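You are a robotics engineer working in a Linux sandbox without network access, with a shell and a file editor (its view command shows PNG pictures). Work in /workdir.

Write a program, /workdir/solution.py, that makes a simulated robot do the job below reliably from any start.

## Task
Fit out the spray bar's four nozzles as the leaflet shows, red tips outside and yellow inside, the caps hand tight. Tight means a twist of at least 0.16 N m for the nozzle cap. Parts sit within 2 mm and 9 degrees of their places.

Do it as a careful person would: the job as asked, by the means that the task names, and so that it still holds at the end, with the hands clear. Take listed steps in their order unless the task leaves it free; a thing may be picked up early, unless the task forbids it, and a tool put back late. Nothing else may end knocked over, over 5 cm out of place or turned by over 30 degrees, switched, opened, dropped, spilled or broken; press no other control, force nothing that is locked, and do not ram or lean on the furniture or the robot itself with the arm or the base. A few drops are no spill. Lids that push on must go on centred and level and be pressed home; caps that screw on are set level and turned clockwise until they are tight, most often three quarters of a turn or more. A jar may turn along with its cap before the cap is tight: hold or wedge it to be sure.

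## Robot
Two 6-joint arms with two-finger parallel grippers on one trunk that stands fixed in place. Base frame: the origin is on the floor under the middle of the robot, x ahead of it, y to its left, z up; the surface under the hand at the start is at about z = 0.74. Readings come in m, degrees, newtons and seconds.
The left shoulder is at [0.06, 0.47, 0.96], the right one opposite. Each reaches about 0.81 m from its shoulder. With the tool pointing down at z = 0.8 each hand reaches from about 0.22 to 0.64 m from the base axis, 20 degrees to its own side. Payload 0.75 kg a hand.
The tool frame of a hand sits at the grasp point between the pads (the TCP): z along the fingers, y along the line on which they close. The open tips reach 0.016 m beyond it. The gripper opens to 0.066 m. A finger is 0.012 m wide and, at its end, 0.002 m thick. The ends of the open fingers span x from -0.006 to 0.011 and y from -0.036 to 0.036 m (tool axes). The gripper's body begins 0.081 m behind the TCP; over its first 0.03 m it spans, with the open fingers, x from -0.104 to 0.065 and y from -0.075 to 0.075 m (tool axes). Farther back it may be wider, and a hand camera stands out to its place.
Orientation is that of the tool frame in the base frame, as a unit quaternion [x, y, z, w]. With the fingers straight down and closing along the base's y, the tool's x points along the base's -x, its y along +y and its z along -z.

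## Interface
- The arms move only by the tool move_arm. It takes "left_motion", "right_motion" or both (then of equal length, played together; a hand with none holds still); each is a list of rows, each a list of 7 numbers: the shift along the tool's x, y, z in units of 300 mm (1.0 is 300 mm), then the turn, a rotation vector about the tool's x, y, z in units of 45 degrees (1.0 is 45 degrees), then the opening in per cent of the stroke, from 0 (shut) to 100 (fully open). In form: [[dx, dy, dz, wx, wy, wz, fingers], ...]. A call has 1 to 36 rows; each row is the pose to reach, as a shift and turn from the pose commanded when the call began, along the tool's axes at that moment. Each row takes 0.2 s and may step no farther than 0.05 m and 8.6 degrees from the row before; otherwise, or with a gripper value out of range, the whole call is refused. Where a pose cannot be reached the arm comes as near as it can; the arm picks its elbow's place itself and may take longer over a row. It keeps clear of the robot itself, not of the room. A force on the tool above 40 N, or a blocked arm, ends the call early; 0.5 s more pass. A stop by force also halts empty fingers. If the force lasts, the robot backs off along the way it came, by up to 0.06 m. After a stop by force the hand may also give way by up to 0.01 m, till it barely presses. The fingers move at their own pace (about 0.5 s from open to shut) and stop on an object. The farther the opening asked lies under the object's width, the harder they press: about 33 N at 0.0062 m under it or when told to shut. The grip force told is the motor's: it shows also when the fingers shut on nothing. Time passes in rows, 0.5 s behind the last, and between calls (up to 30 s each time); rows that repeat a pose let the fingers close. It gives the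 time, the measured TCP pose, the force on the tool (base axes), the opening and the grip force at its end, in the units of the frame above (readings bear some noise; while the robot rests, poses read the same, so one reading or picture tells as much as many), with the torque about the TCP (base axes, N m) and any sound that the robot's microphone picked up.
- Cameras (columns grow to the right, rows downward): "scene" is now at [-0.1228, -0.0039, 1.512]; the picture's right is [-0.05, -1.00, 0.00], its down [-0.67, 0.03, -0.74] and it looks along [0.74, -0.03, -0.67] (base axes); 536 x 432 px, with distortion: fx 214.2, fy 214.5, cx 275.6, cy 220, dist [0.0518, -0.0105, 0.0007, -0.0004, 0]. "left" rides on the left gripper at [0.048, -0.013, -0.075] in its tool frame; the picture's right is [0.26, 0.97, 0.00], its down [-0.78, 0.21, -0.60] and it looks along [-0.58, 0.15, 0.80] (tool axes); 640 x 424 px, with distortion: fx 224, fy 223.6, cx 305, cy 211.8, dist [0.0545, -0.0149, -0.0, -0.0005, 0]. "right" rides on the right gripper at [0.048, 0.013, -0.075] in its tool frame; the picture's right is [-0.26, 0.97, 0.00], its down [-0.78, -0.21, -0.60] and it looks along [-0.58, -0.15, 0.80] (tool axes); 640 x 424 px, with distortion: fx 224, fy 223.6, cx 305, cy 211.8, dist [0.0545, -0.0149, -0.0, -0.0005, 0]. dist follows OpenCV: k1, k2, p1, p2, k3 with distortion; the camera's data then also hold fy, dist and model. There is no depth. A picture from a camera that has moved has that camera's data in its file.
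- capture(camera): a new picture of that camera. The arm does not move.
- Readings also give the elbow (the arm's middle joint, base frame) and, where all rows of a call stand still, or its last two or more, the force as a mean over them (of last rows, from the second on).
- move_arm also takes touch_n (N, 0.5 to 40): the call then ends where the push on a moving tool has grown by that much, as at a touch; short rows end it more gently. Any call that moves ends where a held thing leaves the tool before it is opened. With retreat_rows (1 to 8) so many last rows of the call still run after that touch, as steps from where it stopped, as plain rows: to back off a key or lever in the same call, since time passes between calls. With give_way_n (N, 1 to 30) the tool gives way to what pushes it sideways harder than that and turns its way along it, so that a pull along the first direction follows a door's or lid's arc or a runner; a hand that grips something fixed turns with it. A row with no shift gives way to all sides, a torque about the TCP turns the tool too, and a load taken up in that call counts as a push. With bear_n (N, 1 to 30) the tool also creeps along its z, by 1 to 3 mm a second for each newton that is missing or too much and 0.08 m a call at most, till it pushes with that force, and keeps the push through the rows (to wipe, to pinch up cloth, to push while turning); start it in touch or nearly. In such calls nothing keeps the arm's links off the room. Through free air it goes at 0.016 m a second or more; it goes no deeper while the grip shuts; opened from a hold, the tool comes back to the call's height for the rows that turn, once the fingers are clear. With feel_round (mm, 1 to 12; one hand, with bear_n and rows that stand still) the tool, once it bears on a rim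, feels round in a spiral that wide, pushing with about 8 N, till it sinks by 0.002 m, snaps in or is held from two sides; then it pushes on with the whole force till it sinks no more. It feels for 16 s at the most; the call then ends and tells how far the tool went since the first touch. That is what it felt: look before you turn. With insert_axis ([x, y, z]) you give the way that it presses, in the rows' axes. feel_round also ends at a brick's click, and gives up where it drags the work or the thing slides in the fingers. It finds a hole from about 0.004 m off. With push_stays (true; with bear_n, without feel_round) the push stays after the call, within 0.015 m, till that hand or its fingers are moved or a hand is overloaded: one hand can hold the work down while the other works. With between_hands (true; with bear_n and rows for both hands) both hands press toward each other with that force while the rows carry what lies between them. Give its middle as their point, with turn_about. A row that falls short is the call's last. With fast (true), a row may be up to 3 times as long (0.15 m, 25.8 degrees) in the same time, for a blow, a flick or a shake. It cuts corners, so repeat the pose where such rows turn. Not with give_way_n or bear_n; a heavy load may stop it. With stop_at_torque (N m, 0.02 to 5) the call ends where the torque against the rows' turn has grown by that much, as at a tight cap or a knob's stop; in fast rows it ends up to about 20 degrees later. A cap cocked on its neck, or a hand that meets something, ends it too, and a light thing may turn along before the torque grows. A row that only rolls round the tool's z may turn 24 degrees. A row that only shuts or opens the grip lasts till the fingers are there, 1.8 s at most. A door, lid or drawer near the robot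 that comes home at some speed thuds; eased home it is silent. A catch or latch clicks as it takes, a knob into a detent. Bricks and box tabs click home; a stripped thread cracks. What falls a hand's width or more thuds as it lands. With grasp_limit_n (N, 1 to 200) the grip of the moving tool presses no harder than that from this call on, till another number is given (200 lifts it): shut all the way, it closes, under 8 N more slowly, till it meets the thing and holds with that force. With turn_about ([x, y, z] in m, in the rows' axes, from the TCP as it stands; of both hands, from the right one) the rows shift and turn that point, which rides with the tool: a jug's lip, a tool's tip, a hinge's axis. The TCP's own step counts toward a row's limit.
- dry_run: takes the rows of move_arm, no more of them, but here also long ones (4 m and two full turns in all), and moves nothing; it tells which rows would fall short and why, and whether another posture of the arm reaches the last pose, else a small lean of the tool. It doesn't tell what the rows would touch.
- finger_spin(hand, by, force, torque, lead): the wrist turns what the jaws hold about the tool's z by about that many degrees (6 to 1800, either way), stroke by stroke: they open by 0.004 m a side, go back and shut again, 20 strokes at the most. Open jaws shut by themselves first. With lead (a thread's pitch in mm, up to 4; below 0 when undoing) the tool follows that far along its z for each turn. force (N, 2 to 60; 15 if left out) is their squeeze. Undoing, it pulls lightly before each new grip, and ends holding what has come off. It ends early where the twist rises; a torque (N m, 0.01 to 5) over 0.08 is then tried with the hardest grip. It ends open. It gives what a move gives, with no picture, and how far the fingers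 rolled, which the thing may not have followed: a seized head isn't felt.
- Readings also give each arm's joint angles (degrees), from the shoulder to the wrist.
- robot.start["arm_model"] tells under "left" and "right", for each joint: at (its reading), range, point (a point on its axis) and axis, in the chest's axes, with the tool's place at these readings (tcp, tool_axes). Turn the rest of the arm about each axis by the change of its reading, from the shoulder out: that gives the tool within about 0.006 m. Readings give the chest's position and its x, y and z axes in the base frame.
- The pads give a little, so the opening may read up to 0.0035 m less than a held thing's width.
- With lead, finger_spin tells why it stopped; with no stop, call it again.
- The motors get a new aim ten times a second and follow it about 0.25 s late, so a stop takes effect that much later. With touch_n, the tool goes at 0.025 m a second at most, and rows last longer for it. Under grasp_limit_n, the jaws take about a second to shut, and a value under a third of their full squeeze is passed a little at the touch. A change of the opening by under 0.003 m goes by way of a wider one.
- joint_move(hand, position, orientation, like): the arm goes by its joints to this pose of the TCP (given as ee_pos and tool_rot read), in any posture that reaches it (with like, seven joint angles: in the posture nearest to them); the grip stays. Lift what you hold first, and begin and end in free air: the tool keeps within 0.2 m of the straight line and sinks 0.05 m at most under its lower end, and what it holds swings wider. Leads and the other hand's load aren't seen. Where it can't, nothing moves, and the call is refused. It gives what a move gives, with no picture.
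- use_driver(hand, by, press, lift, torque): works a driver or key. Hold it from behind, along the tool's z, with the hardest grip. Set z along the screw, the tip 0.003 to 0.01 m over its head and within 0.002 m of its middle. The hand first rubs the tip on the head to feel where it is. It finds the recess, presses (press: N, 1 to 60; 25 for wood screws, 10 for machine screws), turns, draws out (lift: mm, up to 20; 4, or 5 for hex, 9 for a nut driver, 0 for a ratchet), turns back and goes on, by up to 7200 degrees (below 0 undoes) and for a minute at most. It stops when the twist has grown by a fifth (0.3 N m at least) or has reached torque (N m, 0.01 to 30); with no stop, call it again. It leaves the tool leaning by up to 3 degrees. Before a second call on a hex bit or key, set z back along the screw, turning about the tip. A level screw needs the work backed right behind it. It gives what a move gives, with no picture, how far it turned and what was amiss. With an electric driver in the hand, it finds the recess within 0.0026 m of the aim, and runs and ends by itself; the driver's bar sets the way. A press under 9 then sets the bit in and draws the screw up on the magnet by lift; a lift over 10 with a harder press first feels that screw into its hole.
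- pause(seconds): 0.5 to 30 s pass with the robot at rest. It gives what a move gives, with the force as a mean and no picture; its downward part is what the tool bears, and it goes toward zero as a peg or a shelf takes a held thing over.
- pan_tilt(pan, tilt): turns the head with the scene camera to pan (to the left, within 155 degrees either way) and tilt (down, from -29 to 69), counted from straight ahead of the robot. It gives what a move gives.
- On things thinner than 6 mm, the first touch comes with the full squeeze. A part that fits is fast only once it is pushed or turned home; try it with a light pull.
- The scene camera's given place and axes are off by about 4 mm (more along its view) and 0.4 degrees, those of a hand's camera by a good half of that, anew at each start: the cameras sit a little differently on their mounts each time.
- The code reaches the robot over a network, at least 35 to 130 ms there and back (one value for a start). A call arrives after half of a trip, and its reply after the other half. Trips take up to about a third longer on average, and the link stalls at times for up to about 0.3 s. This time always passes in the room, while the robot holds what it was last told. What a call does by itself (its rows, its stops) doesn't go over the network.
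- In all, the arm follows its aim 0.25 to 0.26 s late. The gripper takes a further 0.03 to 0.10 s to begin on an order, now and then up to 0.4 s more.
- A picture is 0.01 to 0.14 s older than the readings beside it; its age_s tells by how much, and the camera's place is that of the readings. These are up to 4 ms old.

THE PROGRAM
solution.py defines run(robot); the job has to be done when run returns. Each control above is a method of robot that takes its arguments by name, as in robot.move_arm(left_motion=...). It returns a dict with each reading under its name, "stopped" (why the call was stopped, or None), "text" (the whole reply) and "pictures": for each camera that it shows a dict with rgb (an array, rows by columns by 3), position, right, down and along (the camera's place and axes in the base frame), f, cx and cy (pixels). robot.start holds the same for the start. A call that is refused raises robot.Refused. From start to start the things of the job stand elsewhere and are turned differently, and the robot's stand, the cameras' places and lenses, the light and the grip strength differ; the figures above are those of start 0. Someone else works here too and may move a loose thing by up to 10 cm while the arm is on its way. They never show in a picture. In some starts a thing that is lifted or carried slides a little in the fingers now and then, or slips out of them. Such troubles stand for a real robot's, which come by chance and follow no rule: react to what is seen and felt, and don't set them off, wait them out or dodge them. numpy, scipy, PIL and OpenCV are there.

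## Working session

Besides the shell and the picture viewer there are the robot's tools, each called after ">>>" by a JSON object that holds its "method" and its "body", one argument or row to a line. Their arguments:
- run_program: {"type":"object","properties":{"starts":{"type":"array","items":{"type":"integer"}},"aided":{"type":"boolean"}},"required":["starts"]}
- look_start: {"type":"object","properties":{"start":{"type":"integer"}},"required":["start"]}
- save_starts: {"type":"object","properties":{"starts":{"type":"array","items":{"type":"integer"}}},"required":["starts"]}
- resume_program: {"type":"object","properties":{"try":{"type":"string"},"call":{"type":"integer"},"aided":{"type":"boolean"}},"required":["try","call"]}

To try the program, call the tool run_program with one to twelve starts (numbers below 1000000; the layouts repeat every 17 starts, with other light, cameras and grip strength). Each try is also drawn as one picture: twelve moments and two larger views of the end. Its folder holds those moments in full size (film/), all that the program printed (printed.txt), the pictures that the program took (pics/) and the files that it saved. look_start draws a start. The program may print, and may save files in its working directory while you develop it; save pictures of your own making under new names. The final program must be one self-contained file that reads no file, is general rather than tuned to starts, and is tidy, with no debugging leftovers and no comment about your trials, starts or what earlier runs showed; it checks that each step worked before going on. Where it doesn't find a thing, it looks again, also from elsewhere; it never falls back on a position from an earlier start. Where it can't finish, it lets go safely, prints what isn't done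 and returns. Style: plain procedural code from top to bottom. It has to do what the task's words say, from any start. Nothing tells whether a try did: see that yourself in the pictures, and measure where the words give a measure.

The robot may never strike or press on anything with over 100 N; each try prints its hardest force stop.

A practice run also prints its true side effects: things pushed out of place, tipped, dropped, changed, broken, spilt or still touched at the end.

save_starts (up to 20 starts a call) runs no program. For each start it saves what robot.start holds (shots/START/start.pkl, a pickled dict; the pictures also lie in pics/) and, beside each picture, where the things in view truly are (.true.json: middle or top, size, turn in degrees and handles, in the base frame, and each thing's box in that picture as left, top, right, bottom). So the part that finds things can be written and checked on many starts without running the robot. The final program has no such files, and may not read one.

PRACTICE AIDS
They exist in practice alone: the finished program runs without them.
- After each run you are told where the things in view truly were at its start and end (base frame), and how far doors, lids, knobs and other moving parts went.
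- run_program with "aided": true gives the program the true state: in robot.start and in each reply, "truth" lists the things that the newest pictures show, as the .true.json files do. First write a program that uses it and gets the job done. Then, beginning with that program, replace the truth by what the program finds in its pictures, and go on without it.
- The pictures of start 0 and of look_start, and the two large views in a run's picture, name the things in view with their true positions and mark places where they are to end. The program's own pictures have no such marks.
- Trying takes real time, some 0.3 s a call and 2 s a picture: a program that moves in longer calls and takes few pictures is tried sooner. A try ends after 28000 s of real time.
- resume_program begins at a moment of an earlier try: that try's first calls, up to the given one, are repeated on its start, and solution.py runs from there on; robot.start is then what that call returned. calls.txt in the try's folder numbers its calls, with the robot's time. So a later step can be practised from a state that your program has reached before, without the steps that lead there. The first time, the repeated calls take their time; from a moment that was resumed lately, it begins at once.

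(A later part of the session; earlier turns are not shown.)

```bash
cd /workdir; sed -n 1130,1729p solution.py
```

```text
def open_width(kind):
    return 2 * RADII[kind] + 13


def plan_grasp(world, arm, part, leans, shifts=(0,)):
    """The best grasp with one of these leans and shifts, and its merit."""
    place, kind, choices = part["place"], part["kind"], [(-np.inf, ())]
    points = obstacles(world, place[:3, 3], part)
    headings = range(0, 360, 15) if is_level(part) else azimuth(place[:3, 2]) + np.r_[0:360:7.5]
    for heading, lean, ahead in product(headings, leans, shifts):
        skew = abs(90 - angle_between(turn(Z, heading) @ Y, place[:3, 2]))
        if skew > (7 if kind == "strainer" and not is_level(part) else 24):
            continue
        upright = lean_to_stand(part, heading, lean)
        beyond = abs(upright - np.clip(upright, *LEAN_RANGE))
        grip = grasp_on(part, (heading, lean, ahead))
        misses = sum(length((grip - other) / (1, 1, 1, 20)) < 1 for other in arm["tried"])
        cost = (0.15 * skew + 0.06 * abs(lean - 32) + (0.7 + 0.9 * is_level(part)) * abs(ahead)
                + 4 * misses + 0.15 * beyond + 3 * (beyond > TOPPLE[kind] - 7))
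        choices.append((merit(world, arm, grip, open_width(kind), points) - cost,
                        (heading, lean, ahead)))
    return max(choices)


def neck_top(world, index):
    return (world["bar"] @ NECKS[index])[:3, 3]


def neck_heading(world, arm, index, lean):
    """The ease and heading of the best posture over a neck, with the camera on top."""
    top = neck_top(world, index)
    headings = bearing(arm, top) + np.array([-35, -25, -15, 15, 25, 35])
    return max((reach_ease(arm, pose(top + 3 * Z, hand_axes(heading, lean)) @ pose(2 * X)), heading)
               for heading in headings)


def fitting_leans(world, arm, kind, index):
    """The leans with which this arm may take an upright part so as to fit it on this neck."""
    return [lean for lean in (24, 32, 37, 41)
            if neck_heading(world, arm, index, lean + SLANT[kind])[0] > 3]


def free_spots(world, wanted):
    """Points on the front of the board, those with most room and near the wanted one first."""
    cells = np.mgrid[-120:11:13, -285:286:15, 0:1].reshape(3, -1).T
    points = apply(world["board"], cells)
    points = points[np.argsort(np.linalg.norm(points - wanted, axis=1))[:150]]
    others = obstacles(world, points[0])[:, :2]
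    room = [np.linalg.norm(others - point[:2], axis=1).min() for point in points]
    value = np.minimum(room, 45) - 0.08 * np.linalg.norm(points - wanted, axis=1)
    return points[np.argsort(value)[::-1]]


def plan_release(world, arm, kind, held, wanted, taker=None, leans=()):
    """Where to set a held part down: upright if the hand can lean so far, else on its side.

    A part that ends upright is put where the taker, if there is one, can take it with these leans.
    """
    upright = np.degrees(np.arctan2(held[0, 2], -held[2, 2]))
    lean = np.clip(upright, *LEAN_RANGE)
    stands = abs(upright - lean) < TOPPLE[kind]
    if not stands:
        lean = np.clip(upright - 90 * np.sign(upright), *LEAN_RANGE)
    for spot in free_spots(world, wanted)[:40]:
        points, choices = obstacles(world, spot), []
        for swing in range(0, 360, 20) if stands else (-100, -80, 80, 100):
            axes = hand_axes(bearing(arm, spot) + swing, lean)
            place = pose(spot + depth_below(kind, axes @ held[:3, :3]) * Z, axes @ held[:3, :3])
            grip = place @ inverse(held)
            grip = shifted(grip, max(0.0, spot[2] + 1 - lowest_corner(grip)) * Z)
            choices.append((merit(world, arm, grip, open_width(kind), points), grip, place))
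        value, grip, place = max(choices, key=lambda choice: choice[0])
        part = make_part(kind, pose(spot + half_height(kind) * Z) if stands else place, 1.0)
        if value > 6 and not (stands and taker and plan_grasp(world, taker, part, leans)[0] < 6):
            return grip, part
    raise RuntimeError(f"there is no room to set a {kind} down")


# ---------------------------------------------------------------- handling

SEATS = by_kind(strainer=-25.0, core=-9.0, tip=2.5, cap=-1.0)  # its middle, over the neck's top
SQUEEZE = by_kind(strainer=10, core=20, tip=15, cap=20)  # N
LEEWAY = by_kind(strainer=2.2, core=1.1, tip=1.5, cap=2.2)  # of a grasp
INNER_PARTS = ("strainer", "core")  # they drop into the bore, with the fingers on its rim


def refit_part(world, view, part):
    """Bring a loose part's pose up to date from a close picture."""
    kind, place = part["kind"], part["place"]
    guesses, spread = [place], [2, 2, 0.3, 0.02, 0.02, 0.05]
    base = place[2, 3] - depth_below(kind, place[:3, :3])
    floor = TABLE_TOP + BOARD_THICK * (base > TABLE_TOP + BOARD_THICK / 2)
    if is_level(part) and abs(base - floor) < 5:
        guesses = resting_poses(kind, np.r_[place[:2, 3], floor], [180 * (tilt_of(place) > 90)])
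        spread = [3, 3, 0, 0, 0, 0.2]
    part["place"], score = best_fit([view], PARTS[kind], guesses, spread, (9, 5, 3, 2),
                                    board_screen(world))
    if score < LEAST_SCORE:
        raise RuntimeError(f"a {kind} is not where it was")


def in_hand(arm, view):
    """The pose of the held part in the fingers, from a picture and its last known pose there."""
    kind, held = arm["load"]
    views = [{**view, "camera": arm["camera"]}]
    spread, reaches = [1.5, 0.3, 1.5, 0.03, 0.1, 0.1], (7, 4, 3, 2)
    guesses = [held @ pose(axes=turn(Z, yaw)) for yaw in (0, 20, 40)]
    found, score = best_fit(views, PARTS[kind], guesses, spread, reaches)
    if score < 0.6:
        guesses = [pose(held[:3, 3] + (x, 0, z), turn(Y, tilt) @ held[:3, :3])
                   for x in (-5, 0, 5) for z in (-4, 4) for tilt in (-50, -25, 0, 25, 50)]
        other = best_fit(views, PARTS[kind], guesses, spread, reaches)
        found, score = other if other[1] > score + 0.12 else (found, score)
    line_of_sight = unit(found[:3, 3] - arm["camera"][:3, 3])
    doubtful = np.clip((found - held)[:3, 3] @ line_of_sight, -1.5, 1.5)
    return shifted(found, -doubtful * line_of_sight)


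def come_again(world, arm, grip):
    """Rise, and come down to just over this pose."""
    drive(world, arm, [solve_joints(arm, shifted(grip, height * Z))
                       for height in (3, 9, 15, 18, 18.5, 15, 11, 8, 6)])


def pick(world, arm, part, grasp):
    """Take a part and lift it."""
    kind, leeway = part["kind"], LEEWAY[part["kind"]]
    arm["tried"].append(grasp_on(part, grasp))
    make_way(world, arm)
    travel(world, arm, shifted(grasp_on(part, grasp), 26 * Z), open_width(kind) + 6)
    view = sight(world, arm)
    refit_part(world, view, part)
    glide(world, arm, shifted(view["to_arm"] @ grasp_on(part, grasp), 8 * Z), open_width(kind), 4)
    for _ in range(5):
        view = sight(world, arm)
        refit_part(world, view, part)
        grip = view["to_arm"] @ grasp_on(part, grasp)
        error = settle(world, arm, grip[:3, 3], tolerance=1.3)
        if length(error[:2]) < leeway + 0.7 and abs(error[2]) < leeway:
            break
        come_again(world, arm, grip)
        leeway += 0.1
    else:
        raise RuntimeError(f"the fingers did not get down to a {kind}")
    set_fingers(world, arm, 0, grasp_limit_n=SQUEEZE[kind] if is_level(part) else 12)
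    if not 6 < arm["width"] < 2 * RADII[kind] + 2.5:
        raise RuntimeError(f"the fingers missed a {kind}")
    held = inverse(grip_pose(arm)) @ view["to_arm"] @ part["place"]
    world["parts"] = [other for other in world["parts"] if other is not part]
    arm["tried"].pop()
    squaring = rotation(np.cross(held[:3, 2], unit(held[:3, 2] * (1, 0, 1))))
    arm["load"] = kind, pose(held[:3, 3] * (1, 0, 1), squaring @ held[:3, :3])
    glide(world, arm, shifted(grip, 26 * Z), pace=7)


def set_down(world, arm, wanted, taker=None, leans=()):
    """Put the held part on a free spot of the board."""
    kind, held = arm["load"]
    grip, part = plan_release(world, arm, kind, held, wanted, taker, leans)
    travel(world, arm, shifted(grip, 12 * Z))
    view = sight(world, arm)
    place = grip @ in_hand(arm, view)
    gap = place[2, 3] - depth_below(kind, place[:3, :3]) - ground(world, place[:3, 3])
    grip = view["to_arm"] @ shifted(grip, np.clip(-gap, 0, 4) * Z)
    error = settle(world, arm, grip[:3, 3], tolerance=3)
    part["place"][:2, 3] = place[:2, 3] - error[:2]
    set_fingers(world, arm, open_width(kind))
    arm["load"] = None
    world["parts"].append(part)
    glide(world, arm, shifted(grip, 26 * Z), pace=5)


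def neck_in(world, view, index):
    """The middle of a neck's top, as this picture shows it."""
    world["bar"], match = fit_pose([view], BAR, world["bar"], [0.5, 0.5, 0, 0, 0, 0.002], (4, 3, 2))
    if len(match["offset"]) > 70 and share_seen(match) < 0.06:
        raise RuntimeError("the bar is not where it was")
    neck = world["bar"] @ NECKS[index]
    return fit_pose([view], NOZZLE_BODY, neck, [0.3, 0.3, 0, 0, 0, 0], (3, 2))[0][:3, 3]


def hide_load(arm, view, held):
    kind = arm["load"][0]
    pixels = project(view["lens"], apply(inverse(arm["camera"]) @ held, PARTS[kind]["rows"][:, 0]))
    hull = cv2.convexHull(np.rint(pixels).astype(np.int32))
    cv2.fillConvexPoly(view["free"], hull, 0)
    cv2.polylines(view["free"], [hull], True, 0, 7)


def hover(world, arm, index):
    """Hold the part just over a neck; gives the point to aim at and the part's foot in the fingers.

    A cap is held a little short, since the hand yields forward when it is pressed down.
    """
    kind, held = arm["load"]
    lean = np.degrees(np.arctan2(held[0, 2], -held[2, 2])) + SLANT[kind]
    room, heading = neck_heading(world, arm, index, lean)
    if room < 1 or lean < 5:
        return None, None
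    axes, foot = hand_axes(heading, lean), apply(held, -half_height(kind) * Z)
    travel(world, arm, pose(neck_top(world, index) + 20 * Z - axes @ foot, axes))
    for height in (9, 3.5):
        view = sight(world, arm)
        held = in_hand(arm, view)
        if angle_between(held[:3, 2], arm["load"][1][:3, 2]) > 12:
            arm["load"] = kind, held
            return None, None
        hide_load(arm, view, held)
        top = apply(view["to_arm"], neck_in(world, view, index))
        top -= 0.9 * (kind == "cap") * turn(Z, heading) @ X
        foot = apply(held, -half_height(kind) * Z)
        settle(world, arm, top + height * Z, foot, height / 3.5)
    arm["load"] = kind, held
    return top, foot


def lower_in(world, arm, kind, top, foot):
    """Lower the held part, circling lightly if it meets the rim; tells whether it went in.

    A slanted part dips its front edge into the bore first, and then slides ahead till it drops.
    """
    ahead = unit(grip_pose(arm)[:3, 2] * (1, 1, 0))
    axes = np.array([ahead, np.cross(Z, ahead), Z])
    depth = half_height(kind) - SEATS[kind]
    if kind in INNER_PARTS:
        depth = lowest_corner(grip_pose(arm)) - apply(grip_pose(arm), foot)[2]
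    slide = -0.11 * SLANT[kind]
    for radius, slack in ((0, 1.8), (1.0, 2.3), (1.8, 2.8)):
        if radius:
            way = [(*offset, -depth - 2) for offset in [*circle(radius, 8)] * 2 + [(0, 0)] * 2]
        else:
            way = np.linspace((-slide, 0, 1.5), (slide, 0, -depth - 1), 7 + int(depth / 2))
        nudge(world, arm, foot, top - apply(grip_pose(arm), foot) + way @ axes)
        left = apply(grip_pose(arm), foot)[2] - top[2] + depth
        if left > depth + 3:
            raise RuntimeError("something is in the way on a neck")
        if left < slack + (kind == "strainer"):
            return True
    return False


def insert(world, arm, index):
    """Bring the held part into or onto a neck, and let go of it once it has gone in.

    Fingers that rest on the rim open just wider than the neck, so as not to lift or drag it.
    """
    kind = arm["load"][0]
    for _ in range(3):
        top, foot = hover(world, arm, index)
        if top is None:
            break
        above = shifted(grip_pose(arm), 8 * Z)
        if lower_in(world, arm, kind, top, foot):
            set_fingers(world, arm, arm["width"] + 5)
            arm["load"] = None
            glide(world, arm, above, 23 if kind in INNER_PARTS else 45, pace=5)
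            return True
        glide(world, arm, above, pace=4)
    return False


def nearest_arm(world, point):
    return min(world["arms"].values(), key=lambda arm: length(point - arm["points"][1]))


def press_level(world, part, index):
    """Free a core that is wedged in a neck: press its high side down with the shut fingers."""
    arm, corner = nearest_arm(world, neck_top(world, index)), FINGER_END[1]
    lean = next((lean for lean in (28, 32, 36) if neck_heading(world, arm, index, lean)[0] > 4), 40)
    axes = hand_axes(neck_heading(world, arm, index, lean)[1], lean)
    travel(world, arm, pose(neck_top(world, index) + 26 * Z - axes @ corner, axes), 40)
    view = sight(world, arm)
    spot = apply(view["to_arm"], neck_in(world, view, index))
    spot -= 3.5 * unit(part["place"][:3, 2] * (1, 1, 0))
    set_fingers(world, arm, 0, grasp_limit_n=10)
    settle(world, arm, spot + 11 * Z, corner)
    nudge(world, arm, corner, spot - apply(grip_pose(arm), corner) + np.outer(range(9, -6, -1), Z))
    lift_off(world, arm)


def shows_brass(view, neck):
    """Whether the inside of a neck has a core's colour, and not a strainer's."""
    points = np.c_[np.vstack([circle(2, 6), circle(4.5, 12)]), np.full(18, -5)]
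    colours = np.log(15.0 + sample(view["smooth"], pixels_of(view, apply(neck, points))[None]))
    return np.median(colours @ (0.5, 0.5, -1)) > 0.4


def judge_seat(views, neck, kind):
    """The part of this kind that the pictures show on a neck, seated or not, if there is one."""
    walls = [(NECK_WALL, neck @ pose(axes=turn(Z, side))) for side in range(0, 360, 45)]
    guesses = [neck @ pose((SEATS[kind] - 2.5 * (kind == "cap")) * Z, turn(Z, yaw))
               for yaw in range(0, 60, 10)]
    right = best_fit(views, PARTS[kind], guesses, [0.5, 0.5, 1.5, 0, 0, 0.2], (5, 4, 3, 2), walls)
    if kind == "core":
        guesses = resting_poses(kind, neck[:3, 3] - 4 * Z, (0, 30))
    else:
        guesses = [shifted(guess, slip * guess[:3, 2] * (1, 1, 0)) for slip in (0, 4)
                   for depth in (0, (half_height(kind) - SEATS[kind]) / 2)
                   for guess in resting_poses(kind, neck[:3, 3] - depth * Z, (0, 30, 70))]
    wrong = best_fit(views, PARTS[kind], guesses, [2, 2, 2, 0.2, 0.2, 0.2], (7, 4, 3, 2), walls)
    alike = tilt_of(wrong[0]) < 7 and length((wrong[0] - right[0])[:3, 3]) < 2.5
    seated = alike or wrong[1] < right[1] + (0.12 if right[1] > 0.58 and kind != "cap" else 0.04)
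    if kind == "core":
        seated &= (right[0] - neck)[2, 3] < SEATS[kind] + 2.8
        seated &= any(shows_brass(view, neck) for view in views)
    part = make_part(kind, *(right if seated else wrong))
    part.update(seated=seated, floor=neck[2, 3], sunk=SEATS[kind] - (part["place"] - neck)[2, 3])
    least = 0.56 if not seated else 0.35 if kind in ("core", "cap") else 0.5
    return part if part["score"] > least and (seated or part["sunk"] < 0) else None


def views_of_neck(world, index):
    """Pictures of a neck from above and aslant."""
    arm, views = nearest_arm(world, neck_top(world, index)), []
    heading = neck_heading(world, arm, index, 32)[1]
    make_way(world, arm)
    for back in (0, 70):
        point = neck_top(world, index) - back * turn(Z, heading) @ X
        travel(world, arm, raised(pose(point, hand_axes(heading, 32))), 50)
        views.append({**sight(world, arm), "play": 1.2})
    return views


def bar_tilt(world, views, suspicion):
    """The way along x in which the bar is tipped and jammed in its frame, or 0 if it is upright."""
    scores = dict.fromkeys((0, -1, 1), 0.0)
    for way, (neck, tip) in product(scores, zip(NECKS, TIPS)):
        neck = world["bar"] @ pose(14 * way * X, turn(Y, 7 * way)) @ pose(-14 * way * X) @ neck
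        for model, height in ((NECK, 0), (PARTS[tip], SEATS[tip]), (PARTS["cap"], -4.5)):
            match = fit_pose(views, model, neck @ pose(height * Z), [0.5] * 3 + [0] * 3, (3, 2))[1]
            scores[way] += share_seen(match) ** 2 * len(match["offset"]) * (suspicion if way else 1)
    return max(scores, key=scores.get)


# ---------------------------------------------------------------- screwing a cap on

THREAD_DEPTH, THREAD_TURN = 5.0, 1080.0
FREE_TWIST = 0.12  # N m: the joints' friction shows as about this much
TIGHT = 0.16 + FREE_TWIST


def screw_pose(centre, heading, lean):
    return pose(centre + 2.5 * Z, hand_axes(heading, lean)) @ pose(3.5 * Z)


def heading_of(arm):
    return azimuth(np.cross(Z, grip_pose(arm)[:3, 1]))


def plan_strokes(arm, centre):
    """The swing to either side, and the lean, of the longest stroke around a cap."""
    choices, middle = [(0, 0)], bearing(arm, centre) + 180
    for lean in (-25, -32, -38):
        for swing in range(10, 61, 5):
            ends = [screw_pose(centre, middle + side, lean) for side in (-swing, 0, swing + 6)]
            if min(reach_ease(arm, end) for end in ends) > 3:
                choices.append((swing, lean))
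    return max(choices)


def reach_around(world, index, shift=0.0):
    """Bring the open hand that can swing farthest around a neck; gives the arm and its strokes."""
    top = neck_top(world, index)
    arm = max(world["arms"].values(),
              key=lambda arm: (plan_strokes(arm, top), arm is nearest_arm(world, top)))
    (swing, lean), middle = plan_strokes(arm, top), bearing(arm, top) + 180
    make_way(world, arm)
    travel(world, arm, screw_pose(top + 21 * Z, middle + swing + 6, lean), 50)
    view = sight(world, arm)
    centre = apply(view["to_arm"], neck_in(world, view, index)) + SEATS["cap"] * Z + shift
    glide(world, arm, screw_pose(centre + 3 * Z, middle + swing + 6, lean), 46, pace=5)
    return arm, (centre, middle, swing, lean)


def grip_cap(world, arm, centre, middle, swing, lean, squeeze):
    """Swing the open hand back and grip the cap; gives the postures of a clockwise stroke.

    The leaning hand swings around the cap's axis, and follows the cap down its thread.
    """
    centre = centre - THREAD_DEPTH * min(world["turned"] / THREAD_TURN, 1) * Z
    back = [(side, 3) for side in np.arange(wrapped(heading_of(arm) - middle), swing + 6, 6)]
    back += [(swing + side, side / 2) for side in (6, 4, 2, 0)]
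    forth = [(side, 0) for side in np.arange(swing - 5, -swing - 1, -5)]
    back, forth = ([solve_joints(arm, screw_pose(centre + lift * Z, middle + side, lean))
                    for side, lift in way] for way in (back, forth))
    drive(world, arm, back)
    set_fingers(world, arm, 0, grasp_limit_n=squeeze)
    if abs(arm["width"] - 2 * RADII["cap"]) > 5:
        world["neck_visited"] = world["turned"] > 0
        raise RuntimeError("the fingers found no cap on a neck")
    return forth


def screw_on(world, index):
    """Run a cap down its thread, stroke by stroke, till the twist rises."""
    arm, strokes = reach_around(world, index)
    most, stopped = world["turned"] + 1.3 * THREAD_TURN, False
    while not stopped and world["turned"] < most:
        stroke = grip_cap(world, arm, *strokes, 25)
        first = heading_of(arm)
        stopped = drive(world, arm, stroke, stop_at_torque=0.2) or arm["twist"] > TIGHT
        world["turned"] += max(5, wrapped(first - heading_of(arm)))
        set_fingers(world, arm, 46)
    world["stops"] += stopped
    lift_off(world, arm)


def tighten(world, index):
    """Turn a cap on in small steps, with the hardest grip; tells whether it holds the twist.

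    The hand lets go while it still twists, since the least turn back may loosen the cap.
    """
    arm, strokes = reach_around(world, index)
    firmness = 0
    for posture in grip_cap(world, arm, *strokes, 200):
        drive(world, arm, [posture])
        if arm["twist"] < FREE_TWIST:
            firmness = 0
        firmness += (arm["twist"] > TIGHT) + (arm["twist"] > TIGHT + 0.1)
        if firmness > 2:
            break
    set_fingers(world, arm, 46)
    lift_off(world, arm)
    return firmness >= 2


def right_bar(world, index, way):
    """Grip a neck of the bar that is tipped this way, and draw it a little past upright."""
    arm, (centre, middle, _, lean) = reach_around(world, index, 6 * way * X - THREAD_DEPTH * Z)
    glide(world, arm, screw_pose(centre, middle, lean))
    set_fingers(world, arm, 0, grasp_limit_n=25)
    for back in (9, 6):
        glide(world, arm, screw_pose(centre - back * way * X - 2 * Z, middle, lean), pace=1.5)
    set_fingers(world, arm, 46)
    lift_off(world, arm)


# ---------------------------------------------------------------- the job

STEPS = [(kind, index) for kinds in (["strainer"] * 4, ["core"] * 4, TIPS, ["cap"] * 4)
         for index, kind in enumerate(kinds)]


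def likelihood(world, part):
    """A part's score, less if it is far from the board or if the hands have sought it in vain."""
    centre = part["place"][:3, 3]
    tries = sum(length(grip[:3, 3] - centre) < 20
                for arm in world["arms"].values() for grip in arm["tried"])
    return part["score"] - 0.001 * max(beyond_board(world, centre) - 70, 0) - 0.04 * min(tries, 3)


def choose_part(world, kind, count):
    """The leftmost of the likeliest parts of a kind, as the necks are served from the left."""
    parts = [part for part in world["parts"]
             if part["kind"] == kind and part["score"] > LEAST_SCORE]
    if not parts:
        raise RuntimeError(f"no loose {kind} was found")
    parts.sort(key=lambda part: -likelihood(world, part))
    sure = [part for part in parts[:count] if part["score"] > SURE_SCORE]
    return max(sure or parts[:1], key=lambda part: part["place"][1, 3])


def best_grasp(world, part, leans, shifts=(0,)):
    """The best arm, with the merit of its grasp and the grasp, given the leans for each hand."""
    plans = {hand: plan_grasp(world, arm, part, leans[hand], shifts)
             for hand, arm in world["arms"].items()}
    hand = max(HANDS, key=plans.get)
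    return world["arms"][hand], *plans[hand]


def restand(world, part, index):
    """Move a part that can't be fitted as it is: more upright, and nearer to the neck's arm."""
    upright = tilt_of(part["place"]) <= 20
    leans = (-15, 8, 30) if upright else (-45, -38, -28, -15, 8, 22, 33, 40)
    arm, value, grasp = best_grasp(world, part, dict.fromkeys(HANDS, leans), (-3, 0, 3))
    if value == -np.inf:
        raise RuntimeError(f"a {part['kind']} is out of reach")
    pick(world, arm, part, grasp)
    arm["tried"].append(grasp_on(part, grasp))
    taker = nearest_arm(world, neck_top(world, index))
    wanted = world["board"][:3, 3] * (1, 0, 1) + (-90, 110 * SIDE[arm["hand"]] * (taker is arm), 0)
    set_down(world, arm, wanted, taker, fitting_leans(world, taker, part["kind"], index))


def bring_part(world, kind, index, count):
    """Put a loose part on a neck, or else bring it a step nearer to that."""
    part = choose_part(world, kind, count)
    centre, upright = part["place"][:3, 3], tilt_of(part["place"]) <= 20
    at_edge = -3 < beyond_board(world, centre) < 13
    if not part["inspected"] and (not upright or at_edge or part["score"] < SURE_SCORE):
        return inspect(world, nearest_arm(world, centre), part)
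    leans = {hand: fitting_leans(world, arm, kind, index) if upright else []
             for hand, arm in world["arms"].items()}
    arm, value, grasp = best_grasp(world, part, leans)
    if value < 4:
        return restand(world, part, index)
    pick(world, arm, part, grasp)
    world["neck_visited"] = True
    if insert(world, arm, index):
        world.update(turned=0.0, stops=0, tight=False)
    else:
        set_down(world, arm, centre)


def check_neck(world, kind, index):
    """Tell whether a part sits as it should; if not, take it off again or screw it on further."""
    views = views_of_neck(world, index)
    part = judge_seat(views, world["bar"] @ NECKS[index], kind)
    way = bar_tilt(world, views, 1.0 if part is None else 0.75)
    if way:
        world["tight"] = False
        right_bar(world, index, way)
        return False
    if kind == "core" and part is not None:
        world["core_checks"] += 1
        wedged = not part["seated"] and world["core_checks"] % 4 != 0
        doubtful = part["score"] < 0.66 and world["core_checks"] == 1
        if wedged or doubtful:
            press_level(world, part, index)
            return False
    if part is None or not part["seated"] or world["stops"] > 2 and part["sunk"] < 1:
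        world["neck_visited"] = part is not None
        if part is not None:
            restand(world, part, index)
        return False
    if kind != "cap" or world["tight"]:
        return True
    progress = (part["sunk"] / THREAD_DEPTH + min(world["turned"] / THREAD_TURN, 1)) / 2
    seems_home = world["stops"] > 0 and progress > 0.85 - 0.1 * world["stops"]
    world["tight"] = seems_home and tighten(world, index)
    if not world["tight"]:
        screw_on(world, index)
    return False


def clear_hands(world):
    """Put down what is still held, and open the fingers."""
    for arm in world["arms"].values():
        if arm["load"]:
            set_fingers(world, arm, 0)
        if arm["load"] and arm["width"] > 6:
            set_down(world, arm, grip_pose(arm)[:3, 3])
        elif arm["opening"] == 0:
            set_fingers(world, arm, arm["width"] + 12)
        arm["load"] = None


def do_step(world, kind, index, count):
    """Work on a neck till its next part sits; after a mishap the table is looked over anew."""
    world.update(neck_visited=False, turned=0.0, stops=0, tight=False, core_checks=0)
    mishaps = 0
    for _ in range(24):
        try:
            if not world["surveyed"]:
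                clear_hands(world)
                take_stock(world)
                world["surveyed"] = True
            if not world["neck_visited"]:
                bring_part(world, kind, index, count)
            if world["neck_visited"] and check_neck(world, kind, index):
                return True
        except (RuntimeError, np.linalg.LinAlgError, world["robot"].Refused) as trouble:
            print(f"Trouble at nozzle {index + 1}: {trouble}.")
            world["surveyed"] = False
            mishaps += 1
            if mishaps > 7:
                break
    return False


def work(world):
    for number, (kind, index) in enumerate(STEPS):
        if not do_step(world, kind, index, sum(other == kind for other, _ in STEPS[number:])):
            return
        world["done"] += 1


def withdraw(world):
    """Put down what is held, and take both hands away from the work."""
    for _ in range(3):
        try:
            clear_hands(world)
            return make_way(world, None)
        except (RuntimeError, world["robot"].Refused) as trouble:
            print(f"The hands are not yet clear, as {trouble}.")


def run(robot):
    world = {"robot": robot, "arms": {hand: make_arm(robot.start, hand) for hand in HANDS},
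             "board": None, "parts": [], "surveys": 0, "surveyed": False, "done": 0}
    work(world)
    withdraw(world)
    for kind, index in STEPS[world["done"]:]:
        print(f"Not done: the {kind} of nozzle {index + 1} from the left.")
    if world["done"] == len(STEPS):
        print("All four nozzles are fitted out, and their caps are tight.")
```

```bash
cd /workdir; cp -r src old/src_043; cp solution.py old/solution_043.py
```

```text
(no output)
```

>>> {"method": "run_program", "body": {
  "starts": [1003,1004,1005,1006,1007,1008,1009,1010,1011,1012,1013,1014],
  "aided": false
}}

```text
start 1003: the program ran to its end; ended at 1922 s after 863 calls; force stops 0; side effects: none; picture: runs/043_start1003/film.png
truly, at the start (base frame, m): nozzle strainer middle [0.416, 0.444, 0.752], turned -17.0 degrees; swirl core middle [0.458, 0.193, 0.758], turned 150.0 degrees; red spray tip middle [0.397, -0.113, 0.761], turned -97.0 degrees; nozzle strainer middle [0.42, 0.11, 0.766], turned 75.0 degrees; swirl core middle [0.49, 0.435, 0.747], turned -2.0 degrees; yellow spray tip middle [0.297, -0.193, 0.748], turned 110.0 degrees; nozzle strainer middle [0.329, 0.267, 0.766], turned -161.0 degrees; swirl core middle [0.494, 0.381, 0.758], turned 179.0 degrees; yellow spray tip middle [0.325, -0.128, 0.761], turned -101.0 degrees; nozzle strainer middle [0.285, 0.319, 0.752], turned 78.0 degrees; swirl core middle [0.288, 0.234, 0.744], turned 106.0 degrees; red spray tip middle [0.49, 0.13, 0.761], turned 161.0 degrees; nozzle cap middle [0.494, -0.171, 0.763], turned 151.0 degrees; nozzle cap middle [0.374, 0.235, 0.763], turned 128.0 degrees; nozzle cap middle [0.494, -0.106, 0.763], turned 25.0 degrees; nozzle cap middle [0.356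, -0.239, 0.749], turned 157.0 degrees
truly, at the end (base frame, m): red spray tip middle [0.53, -0.024, 0.811], turned -33.0 degrees; yellow spray tip middle [0.531, 0.065, 0.811], turned -117.0 degrees; yellow spray tip middle [0.531, 0.156, 0.811], turned -57.0 degrees; nozzle cap middle [0.53, 0.066, 0.803], turned -147.0 degrees; nozzle cap middle [0.53, 0.246, 0.803], turned 147.0 degrees; nozzle cap middle [0.53, 0.156, 0.803], turned -8.0 degrees; nozzle cap middle [0.53, -0.024, 0.803], turned -79.0 degrees; service kit box left front ear middle [0.376, -0.48, 0.741], turned to -0.0 degrees (shut 90.0, open 0.0); service kit box wall top middle [0.351, -0.6, 0.741], turned to -0.0 degrees (shut 90.0, open 0.0); service kit box inner wall middle [0.325, -0.6, 0.741], turned to -0.0 degrees (shut 90.0, open 0.0); service kit box left side middle [0.463, -0.48, 0.741], turned to 0.0 degrees (shut 90.0, open 0.0); spark plug packet middle [0.43, -0.375, 0.75], turned -6.0 degrees; service kit box front wall middle [0.378, -0.6, 0.741], turned to -0.0 degrees (shut 90.0, open 0.0); service kit box middle [0.464, -0.6, 0.741], turned -90.0 degrees; service kit box left back ear middle [0.548, -0.48, 0.741], turned to 0.0 degrees (shut 90.0, open 0.0); fuel filter packet middle [0.55, -0.375, 0.75], turned -85.0 degrees
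truly, parts that move: service kit box left front ear turns from 90 (shut) to 0 (open) degrees: -0 at the start, -0 to -0 on the way, -0 at the end; service kit box inner wall turns from 90 (shut) to 0 (open) degrees: -0 at the start, -0 to -0 on the way, -0 at the end; service kit box wall top turns from 90 (shut) to 0 (open) degrees: -0 at the start, -0 to -0 on the way, -0 at the end; service kit box front wall turns from 90 (shut) to 0 (open) degrees: -0 at the start, -0 to -0 on the way, -0 at the end; service kit box left side turns from 90 (shut) to 0 (open) degrees: 0 at the start, 0 to 0 on the way, 0 at the end; service kit box left back ear turns from 90 (shut) to 0 (open) degrees: 0 at the start, 0 to 0 on the way, 0 at the end
Trouble at nozzle 1: a core is not where it was.
All four nozzles are fitted out, and their caps are tight.

start 1004: the program ran to its end; ended at 1741 s after 779 calls; force stops 0; side effects: none; picture: runs/043_start1004/film.png
truly, at the start (base frame, m): nozzle strainer middle [0.434, -0.001, 0.766], turned 14.0 degrees; swirl core middle [0.366, -0.222, 0.758], turned -47.0 degrees; red spray tip middle [0.34, -0.02, 0.761], turned -149.0 degrees; nozzle strainer middle [0.31, 0.162, 0.766], turned 49.0 degrees; swirl core middle [0.414, 0.238, 0.758], turned -151.0 degrees; yellow spray tip middle [0.324, -0.344, 0.761], turned -37.0 degrees; nozzle strainer middle [0.365, 0.049, 0.766], turned -90.0 degrees; swirl core middle [0.445, -0.152, 0.758], turned 135.0 degrees; yellow spray tip middle [0.483, 0.076, 0.761], turned 2.0 degrees; swirl core middle [0.314, 0.021, 0.758], turned 7.0 degrees; red spray tip middle [0.398, -0.276, 0.761], turned -86.0 degrees; nozzle cap middle [0.386, -0.059,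 0.763], turned 132.0 degrees; nozzle cap middle [0.377, -0.131, 0.763], turned 100.0 degrees; nozzle cap middle [0.507, -0.382, 0.749], turned 143.0 degrees; nozzle cap middle [0.294, -0.14, 0.757], turned 40.0 degrees; blue spray tip middle [0.44, -0.1, 0.761], turned -90.0 degrees
truly, at the end (base frame, m): yellow spray tip middle [0.53, 0.006, 0.811], turned -59.0 degrees; nozzle cap middle [0.53, 0.095, 0.803], turned 31.0 degrees; nozzle cap middle [0.53, 0.005, 0.803], turned 41.0 degrees; nozzle cap middle [0.53, -0.175, 0.803], turned 32.0 degrees; nozzle cap middle [0.53, -0.085, 0.803], turned 25.0 degrees; spark plug packet middle [0.43, -0.525, 0.75], turned -6.0 degrees; service kit box left front ear middle [0.376, -0.63, 0.741], turned to -0.0 degrees (shut 90.0, open 0.0); service kit box left side middle [0.464, -0.63, 0.741], turned to 0.0 degrees (shut 90.0, open 0.0); blue spray tip middle [0.44, -0.284, 0.761], turned -90.0 degrees; fuel filter packet middle [0.55, -0.525, 0.75], turned -85.0 degrees; service kit box left back ear middle [0.548, -0.63, 0.741], turned to 0.0 degrees (shut 90.0, open 0.0); service kit box wall top middle [0.351, -0.75, 0.741], turned to -0.0 degrees (shut 90.0, open 0.0); service kit box inner wall middle [0.325, -0.75, 0.741], turned to -0.0 degrees (shut 90.0, open 0.0); service kit box front wall middle [0.378, -0.75, 0.741], turned to -0.0 degrees (shut 90.0, open 0.0); service kit box middle [0.464, -0.75, 0.741], turned -90.0 degrees; service kit box left lid wing middle [0.632, -0.641, 0.741], turned to 0.0 degrees (shut 90.0, open 0.0)
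truly, parts that move: service kit box left front ear turns from 90 (shut) to 0 (open) degrees: -0 at the start, -0 to -0 on the way, -0 at the end; service kit box left side turns from 90 (shut) to 0 (open) degrees: 0 at the start, 0 to 0 on the way, 0 at the end; service kit box left back ear turns from 90 (shut) to 0 (open) degrees: 0 at the start, 0 to 0 on the way, 0 at the end; service kit box wall top turns from 90 (shut) to 0 (open) degrees: -0 at the start, -0 to -0 on the way, -0 at the end; service kit box inner wall turns from 90 (shut) to 0 (open) degrees: -0 at the start, -0 to -0 on the way, -0 at the end; service kit box left lid wing turns from 90 (shut) to 0 (open) degrees: 0 at the start, 0 to 0 on the way, 0 at the end; service kit box front wall turns from 90 (shut) to 0 (open) degrees: -0 at the start, -0 to -0 on the way, -0 at the end
All four nozzles are fitted out, and their caps are tight.

start 1005: the program ran to its end; ended at 2419 s after 1031 calls; force stops 0; side effects: none; picture: runs/043_start1005/film.png
truly, at the start (base frame, m): nozzle strainer middle [0.386, 0.069, 0.766], turned -115.0 degrees; swirl core middle [0.445, 0.143, 0.758], turned -147.0 degrees; red spray tip middle [0.486, 0.185, 0.761], turned -174.0 degrees; nozzle strainer middle [0.334, 0.21, 0.752], turned -7.0 degrees; swirl core middle [0.525, 0.249, 0.758], turned 103.0 degrees; yellow spray tip middle [0.485, -0.135, 0.761], turned 20.0 degrees; nozzle strainer middle [0.395, 0.338, 0.752], turned 166.0 degrees; swirl core middle [0.371, 0.176, 0.758], turned -99.0 degrees; yellow spray tip middle [0.395, 0.021, 0.761], turned 104.0 degrees; nozzle strainer middle [0.472, 0.286, 0.766], turned 47.0 degrees; red spray tip middle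 [0.333, -0.308, 0.747], turned 45.0 degrees; nozzle cap middle [0.546, -0.333, 0.749], turned -96.0 degrees; nozzle cap middle [0.534, -0.108, 0.763], turned 104.0 degrees; nozzle cap middle [0.49, -0.358, 0.749], turned 54.0 degrees; nozzle cap middle [0.545, -0.244, 0.763], turned 168.0 degrees; blue spray tip middle [0.49, -0.05, 0.761], turned -90.0 degrees
truly, at the end (base frame, m): red spray tip middle [0.581, 0.145, 0.811], turned -88.0 degrees; yellow spray tip middle [0.58, -0.035, 0.811], turned 61.0 degrees; yellow spray tip middle [0.58, 0.055, 0.811], turned 94.0 degrees; red spray tip middle [0.58, -0.125, 0.811], turned 13.0 degrees; nozzle cap middle [0.58, -0.035, 0.803], turned -117.0 degrees; nozzle cap middle [0.58, 0.145, 0.803], turned 119.0 degrees; nozzle cap middle [0.58, -0.125, 0.803], turned 132.0 degrees; nozzle cap middle [0.58, 0.055, 0.803], turned -84.0 degrees; spark plug packet middle [0.48, -0.475, 0.75], turned -6.0 degrees; service kit box left front ear middle [0.426, -0.58, 0.741], turned to -0.0 degrees (shut 90.0, open 0.0); service kit box left side middle [0.513, -0.58, 0.741], turned to 0.0 degrees (shut 90.0, open 0.0); service kit box inner wall middle [0.375, -0.7, 0.741], turned to -0.0 degrees (shut 90.0, open 0.0); service kit box wall top middle [0.401, -0.7, 0.741], turned to -0.0 degrees (shut 90.0, open 0.0); service kit box front wall middle [0.428, -0.7, 0.741], turned to -0.0 degrees (shut 90.0, open 0.0); fuel filter packet middle [0.6, -0.475, 0.75], turned -85.0 degrees; blue spray tip middle [0.49, -0.234, 0.761], turned -90.0 degrees
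truly, parts that move: service kit box left front ear turns from 90 (shut) to 0 (open) degrees: -0 at the start, -0 to -0 on the way, -0 at the end; service kit box left side turns from 90 (shut) to 0 (open) degrees: 0 at the start, 0 to 0 on the way, 0 at the end; service kit box inner wall turns from 90 (shut) to 0 (open) degrees: -0 at the start, -0 to -0 on the way, -0 at the end; service kit box wall top turns from 90 (shut) to 0 (open) degrees: -0 at the start, -0 to -0 on the way, -0 at the end; service kit box front wall turns from 90 (shut) to 0 (open) degrees: -0 at the start, -0 to -0 on the way, -0 at the end; service kit box left back ear turns from 90 (shut) to 0 (open) degrees: 0 at the start, 0 to 0 on the way, 0 at the end; service kit box back wall turns from 90 (shut) to 0 (open) degrees: -0 at the start, -0 to -0 on the way, -0 at the end; service kit box right front ear turns from 90 (shut) to 0 (open) degrees: -0 at the start, -0 to -0 on the way, -0 at the end
Trouble at nozzle 3: the fingers missed a strainer.
Trouble at nozzle 4: a red tip is not where it was.
All four nozzles are fitted out, and their caps are tight.

start 1006: the program ran to its end; ended at 1987 s after 917 calls; force stops 0; side effects: none; picture: runs/043_start1006/film.png
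truly, at the start (base frame, m): nozzle strainer middle [0.453, 0.103, 0.766], turned -117.0 degrees; swirl core middle [0.423, 0.233, 0.758], turned -99.0 degrees; red spray tip middle [0.487, -0.018, 0.761], turned 52.0 degrees; nozzle strainer middle [0.54, 0.0, 0.766], turned 73.0 degrees; swirl core middle [0.542, 0.082, 0.758], turned 36.0 degrees; yellow spray tip middle [0.528, -0.171, 0.761], turned 46.0 degrees; nozzle strainer middle [0.389, -0.021, 0.766], turned 21.0 degrees; swirl core middle [0.436, 0.047, 0.758], turned -102.0 degrees; yellow spray tip middle [0.475, 0.026, 0.761], turned -167.0 degrees; swirl core middle [0.529, 0.281, 0.758], turned 97.0 degrees; red spray tip middle [0.346, -0.223, 0.748], turned 108.0 degrees; nozzle cap middle [0.405, -0.359, 0.749], turned -107.0 degrees; nozzle cap middle [0.465, -0.326, 0.749], turned -9.0 degrees; nozzle cap middle [0.51, -0.117, 0.763], turned 22.0 degrees; nozzle cap middle [0.549, -0.359, 0.749], turned 138.0 degrees; blue spray tip middle [0.49, -0.234, 0.761], turned -90.0 degrees
truly, at the end (base frame, m): red spray tip middle [0.58, 0.146, 0.811], turned 63.0 degrees; yellow spray tip middle [0.58, 0.056, 0.811], turned 148.0 degrees; nozzle cap middle [0.58, -0.124, 0.803], turned 97.0 degrees; nozzle cap middle [0.58, 0.056, 0.803], turned -107.0 degrees; nozzle cap middle [0.58, 0.146, 0.803], turned 78.0 degrees; nozzle cap middle [0.58, -0.034, 0.803], turned -137.0 degrees; spark plug packet middle [0.48, -0.475, 0.75], turned -6.0 degrees; service kit box left front ear middle [0.426, -0.58, 0.741], turned to -0.0 degrees (shut 90.0, open 0.0); service kit box left side middle [0.514, -0.58, 0.741], turned to 0.0 degrees (shut 90.0, open 0.0); service kit box inner wall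 middle [0.375, -0.7, 0.741], turned to -0.0 degrees (shut 90.0, open 0.0); service kit box wall top middle [0.401, -0.7, 0.741], turned to -0.0 degrees (shut 90.0, open 0.0); service kit box front wall middle [0.428, -0.7, 0.741], turned to -0.0 degrees (shut 90.0, open 0.0); fuel filter packet middle [0.6, -0.475, 0.75], turned -85.0 degrees; blue spray tip middle [0.49, -0.234, 0.761], turned -90.0 degrees; service kit box left back ear middle [0.598, -0.58, 0.741], turned to 0.0 degrees (shut 90.0, open 0.0); service kit box middle [0.514, -0.7, 0.741], turned -90.0 degrees
truly, parts that move: service kit box left front ear turns from 90 (shut) to 0 (open) degrees: -0 at the start, -0 to -0 on the way, -0 at the end; service kit box left side turns from 90 (shut) to 0 (open) degrees: 0 at the start, 0 to 0 on the way, 0 at the end; service kit box inner wall turns from 90 (shut) to 0 (open) degrees: -0 at the start, -0 to -0 on the way, -0 at the end; service kit box wall top turns from 90 (shut) to 0 (open) degrees: -0 at the start, -0 to -0 on the way, -0 at the end; service kit box front wall turns from 90 (shut) to 0 (open) degrees: -0 at the start, -0 to -0 on the way, -0 at the end; service kit box left back ear turns from 90 (shut) to 0 (open) degrees: 0 at the start, 0 to 0 on the way, 0 at the end; service kit box back wall turns from 90 (shut) to 0 (open) degrees: -0 at the start, -0 to -0 on the way, -0 at the end; service kit box left lid wing turns from 90 (shut) to 0 (open) degrees: 0 at the start, 0 to 0 on the way, 0 at the end
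All four nozzles are fitted out, and their caps are tight.

start 1007: the program ran to its end; ended at 1797 s after 828 calls; force stops 0; side effects: none; picture: runs/043_start1007/film.png
truly, at the start (base frame, m): nozzle strainer middle [0.306, -0.089, 0.766], turned -142.0 degrees; swirl core middle [0.345, 0.064, 0.758], turned 93.0 degrees; red spray tip middle [0.431, -0.32, 0.748], turned -47.0 degrees; nozzle strainer middle [0.481, 0.364, 0.766], turned -127.0 degrees; swirl core middle [0.442, 0.349, 0.758], turned -67.0 degrees; yellow spray tip middle [0.421, -0.031, 0.761], turned -51.0 degrees; nozzle strainer middle [0.481, -0.067, 0.766], turned -111.0 degrees; swirl core middle [0.346, 0.406, 0.744], turned -118.0 degrees; yellow spray tip middle [0.323, 0.109, 0.761], turned -95.0 degrees; nozzle strainer middle [0.272, 0.227, 0.746], turned 84.0 degrees; swirl core middle [0.322, 0.322, 0.758], turned -109.0 degrees; red spray tip middle [0.483, -0.291, 0.748], turned 23.0 degrees; nozzle cap middle [0.35, -0.279, 0.756], turned 157.0 degrees; nozzle cap middle [0.417, 0.118, 0.763], turned -95.0 degrees; nozzle cap middle [0.343, 0.004, 0.763], turned -3.0 degrees; nozzle cap middle [0.392, -0.175, 0.763], turned -56.0 degrees
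truly, at the end (base frame, m): yellow spray tip middle [0.53, 0.015, 0.811], turned -89.0 degrees; nozzle cap middle [0.53, -0.075, 0.803], turned -136.0 degrees; nozzle cap middle [0.53, 0.195, 0.803], turned -133.0 degrees; nozzle cap middle [0.53, 0.105, 0.803], turned 29.0 degrees; nozzle cap middle [0.53, 0.015, 0.803], turned 26.0 degrees; service kit box left front ear middle [0.376, -0.53, 0.741], turned to -0.0 degrees (shut 90.0, open 0.0); spark plug packet middle [0.43, -0.425, 0.75], turned -6.0 degrees; service kit box left side middle [0.463, -0.53, 0.741], turned to 0.0 degrees (shut 90.0, open 0.0); service kit box inner wall middle [0.325, -0.65, 0.741], turned to -0.0 degrees (shut 90.0, open 0.0); service kit box wall top middle [0.351, -0.65, 0.741], turned to -0.0 degrees (shut 90.0, open 0.0); service kit box front wall middle [0.378, -0.65, 0.741], turned to -0.0 degrees (shut 90.0, open 0.0); service kit box middle [0.463, -0.65, 0.741], turned -90.0 degrees; fuel filter packet middle [0.55, -0.425, 0.75], turned -85.0 degrees; service kit box left back ear middle [0.548, -0.53, 0.741], turned to 0.0 degrees (shut 90.0, open 0.0); service kit box back wall middle [0.549, -0.65, 0.741], turned to -0.0 degrees (shut 90.0, open 0.0); service kit box right front ear middle [0.376, -0.77, 0.741], turned to -0.0 degrees (shut 90.0, open 0.0)
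truly, parts that move: service kit box left front ear turns from 90 (shut) to 0 (open) degrees: -0 at the start, -0 to -0 on the way, -0 at the end; service kit box left side turns from 90 (shut) to 0 (open) degrees: 0 at the start, 0 to 0 on the way, 0 at the end; service kit box inner wall turns from 90 (shut) to 0 (open) degrees: -0 at the start, -0 to -0 on the way, -0 at the end; service kit box wall top turns from 90 (shut) to 0 (open) degrees: -0 at the start, -0 to -0 on the way, -0 at the end; service kit box front wall turns from 90 (shut) to 0 (open) degrees: -0 at the start, -0 to -0 on the way, -0 at the end; service kit box left back ear turns from 90 (shut) to 0 (open) degrees: 0 at the start, 0 to 0 on the way, 0 at the end; service kit box back wall turns from 90 (shut) to 0 (open) degrees: -0 at the start, -0 to -0 on the way, -0 at the end; service kit box right front ear turns from 90 (shut) to 0 (open) degrees: -0 at the start, -0 to -0 on the way, -0 at the end
All four nozzles are fitted out, and their caps are tight.

start 1008: the program ran to its end; ended at 1866 s after 846 calls; force stops 0; side effects: none; picture: runs/043_start1008/film.png
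truly, at the start (base frame, m): nozzle strainer middle [0.579, 0.273, 0.766], turned -114.0 degrees; swirl core middle [0.544, -0.199, 0.758], turned 69.0 degrees; swirl core middle [0.478, -0.181, 0.758], turned 17.0 degrees; nozzle strainer middle [0.521, 0.318, 0.766], turned -140.0 degrees; swirl core middle [0.371, 0.178, 0.758], turned -43.0 degrees; yellow spray tip middle [0.415, -0.308, 0.761], turned 70.0 degrees; nozzle strainer middle [0.335, 0.121, 0.752], turned -95.0 degrees; swirl core middle [0.347, 0.089, 0.747], turned 30.0 degrees; red spray tip middle [0.41, 0.02, 0.761], turned 7.0 degrees; nozzle cap middle [0.398, 0.082, 0.763], turned 120.0 degrees; nozzle cap middle [0.51, 0.179, 0.763], turned 157.0 degrees; nozzle cap middle [0.332, -0.253, 0.755], turned -83.0 degrees; nozzle cap middle [0.468, -0.344, 0.749], turned 36.0 degrees; blue spray tip middle [0.49, -0.05, 0.761], turned -90.0 degrees; blue spray tip middle [0.49, -0.234, 0.761], turned -90.0 degrees; spray bar board middle [0.505, 0.01, 0.752], turned -90.0 degrees
truly, at the end (base frame, m): red spray tip middle [0.58, 0.146, 0.811], turned -104.0 degrees; yellow spray tip middle [0.58, 0.056, 0.811], turned -54.0 degrees; yellow spray tip middle [0.58, -0.034, 0.811], turned 129.0 degrees; red spray tip middle [0.58, -0.124, 0.811], turned 55.0 degrees; nozzle cap middle [0.58, 0.056, 0.803], turned 64.0 degrees; nozzle cap middle [0.58, 0.146, 0.803], turned -147.0 degrees; nozzle cap middle [0.58, -0.034, 0.803], turned -69.0 degrees; nozzle cap middle [0.58, -0.124, 0.803], turned -120.0 degrees; spark plug packet middle [0.48, -0.475, 0.75], turned -6.0 degrees; service kit box left front ear middle [0.426, -0.58, 0.741], turned to -0.0 degrees (shut 90.0, open 0.0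); service kit box left side middle [0.513, -0.58, 0.741], turned to 0.0 degrees (shut 90.0, open 0.0); service kit box inner wall middle [0.375, -0.7, 0.741], turned to -0.0 degrees (shut 90.0, open 0.0); service kit box wall top middle [0.401, -0.7, 0.741], turned to -0.0 degrees (shut 90.0, open 0.0); service kit box front wall middle [0.428, -0.7, 0.741], turned to -0.0 degrees (shut 90.0, open 0.0); fuel filter packet middle [0.6, -0.475, 0.75], turned -85.0 degrees; blue spray tip middle [0.49, -0.234, 0.761], turned -90.0 degrees
truly, parts that move: service kit box left front ear turns from 90 (shut) to 0 (open) degrees: -0 at the start, -0 to -0 on the way, -0 at the end; service kit box left side turns from 90 (shut) to 0 (open) degrees: 0 at the start, 0 to 0 on the way, 0 at the end; service kit box inner wall turns from 90 (shut) to 0 (open) degrees: -0 at the start, -0 to -0 on the way, -0 at the end; service kit box left back ear turns from 90 (shut) to 0 (open) degrees: 0 at the start, 0 to 0 on the way, 0 at the end; service kit box left lid wing turns from 90 (shut) to 0 (open) degrees: 0 at the start, 0 to 0 on the way, 0 at the end; service kit box wall top turns from 90 (shut) to 0 (open) degrees: -0 at the start, -0 to -0 on the way, -0 at the end; service kit box front wall turns from 90 (shut) to 0 (open) degrees: -0 at the start, -0 to -0 on the way, -0 at the end
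All four nozzles are fitted out, and their caps are tight.

start 1009: the program ran to its end; ended at 2167 s after 962 calls; force stops 0; side effects: none; picture: runs/043_start1009/film.png
truly, at the start (base frame, m): nozzle strainer middle [0.357, 0.259, 0.766], turned 73.0 degrees; swirl core middle [0.297, -0.244, 0.747], turned 167.0 degrees; nozzle strainer middle [0.46, 0.25, 0.766], turned 118.0 degrees; swirl core middle [0.408, 0.061, 0.758], turned 100.0 degrees; yellow spray tip middle [0.487, -0.23, 0.761], turned 85.0 degrees; nozzle strainer middle [0.327, -0.116, 0.766], turned -88.0 degrees; swirl core middle [0.307, 0.186, 0.758], turned 178.0 degrees; yellow spray tip middle [0.408, -0.206, 0.761], turned -112.0 degrees; nozzle strainer middle [0.404, 0.22, 0.766], turned 111.0 degrees; swirl core middle [0.345, 0.048, 0.758], turned -97.0 degrees; red spray tip middle [0.29, -0.16, 0.748], turned 18.0 degrees; nozzle cap middle [0.288, -0.012, 0.755], turned -86.0 degrees; nozzle cap middle [0.379, -0.141, 0.763], turned -109.0 degrees; nozzle cap middle [0.35, -0.265, 0.763], turned -38.0 degrees; nozzle cap middle [0.42, -0.022, 0.763], turned 42.0 degrees; blue spray tip middle [0.44, -0.1, 0.761], turned -90.0 degrees
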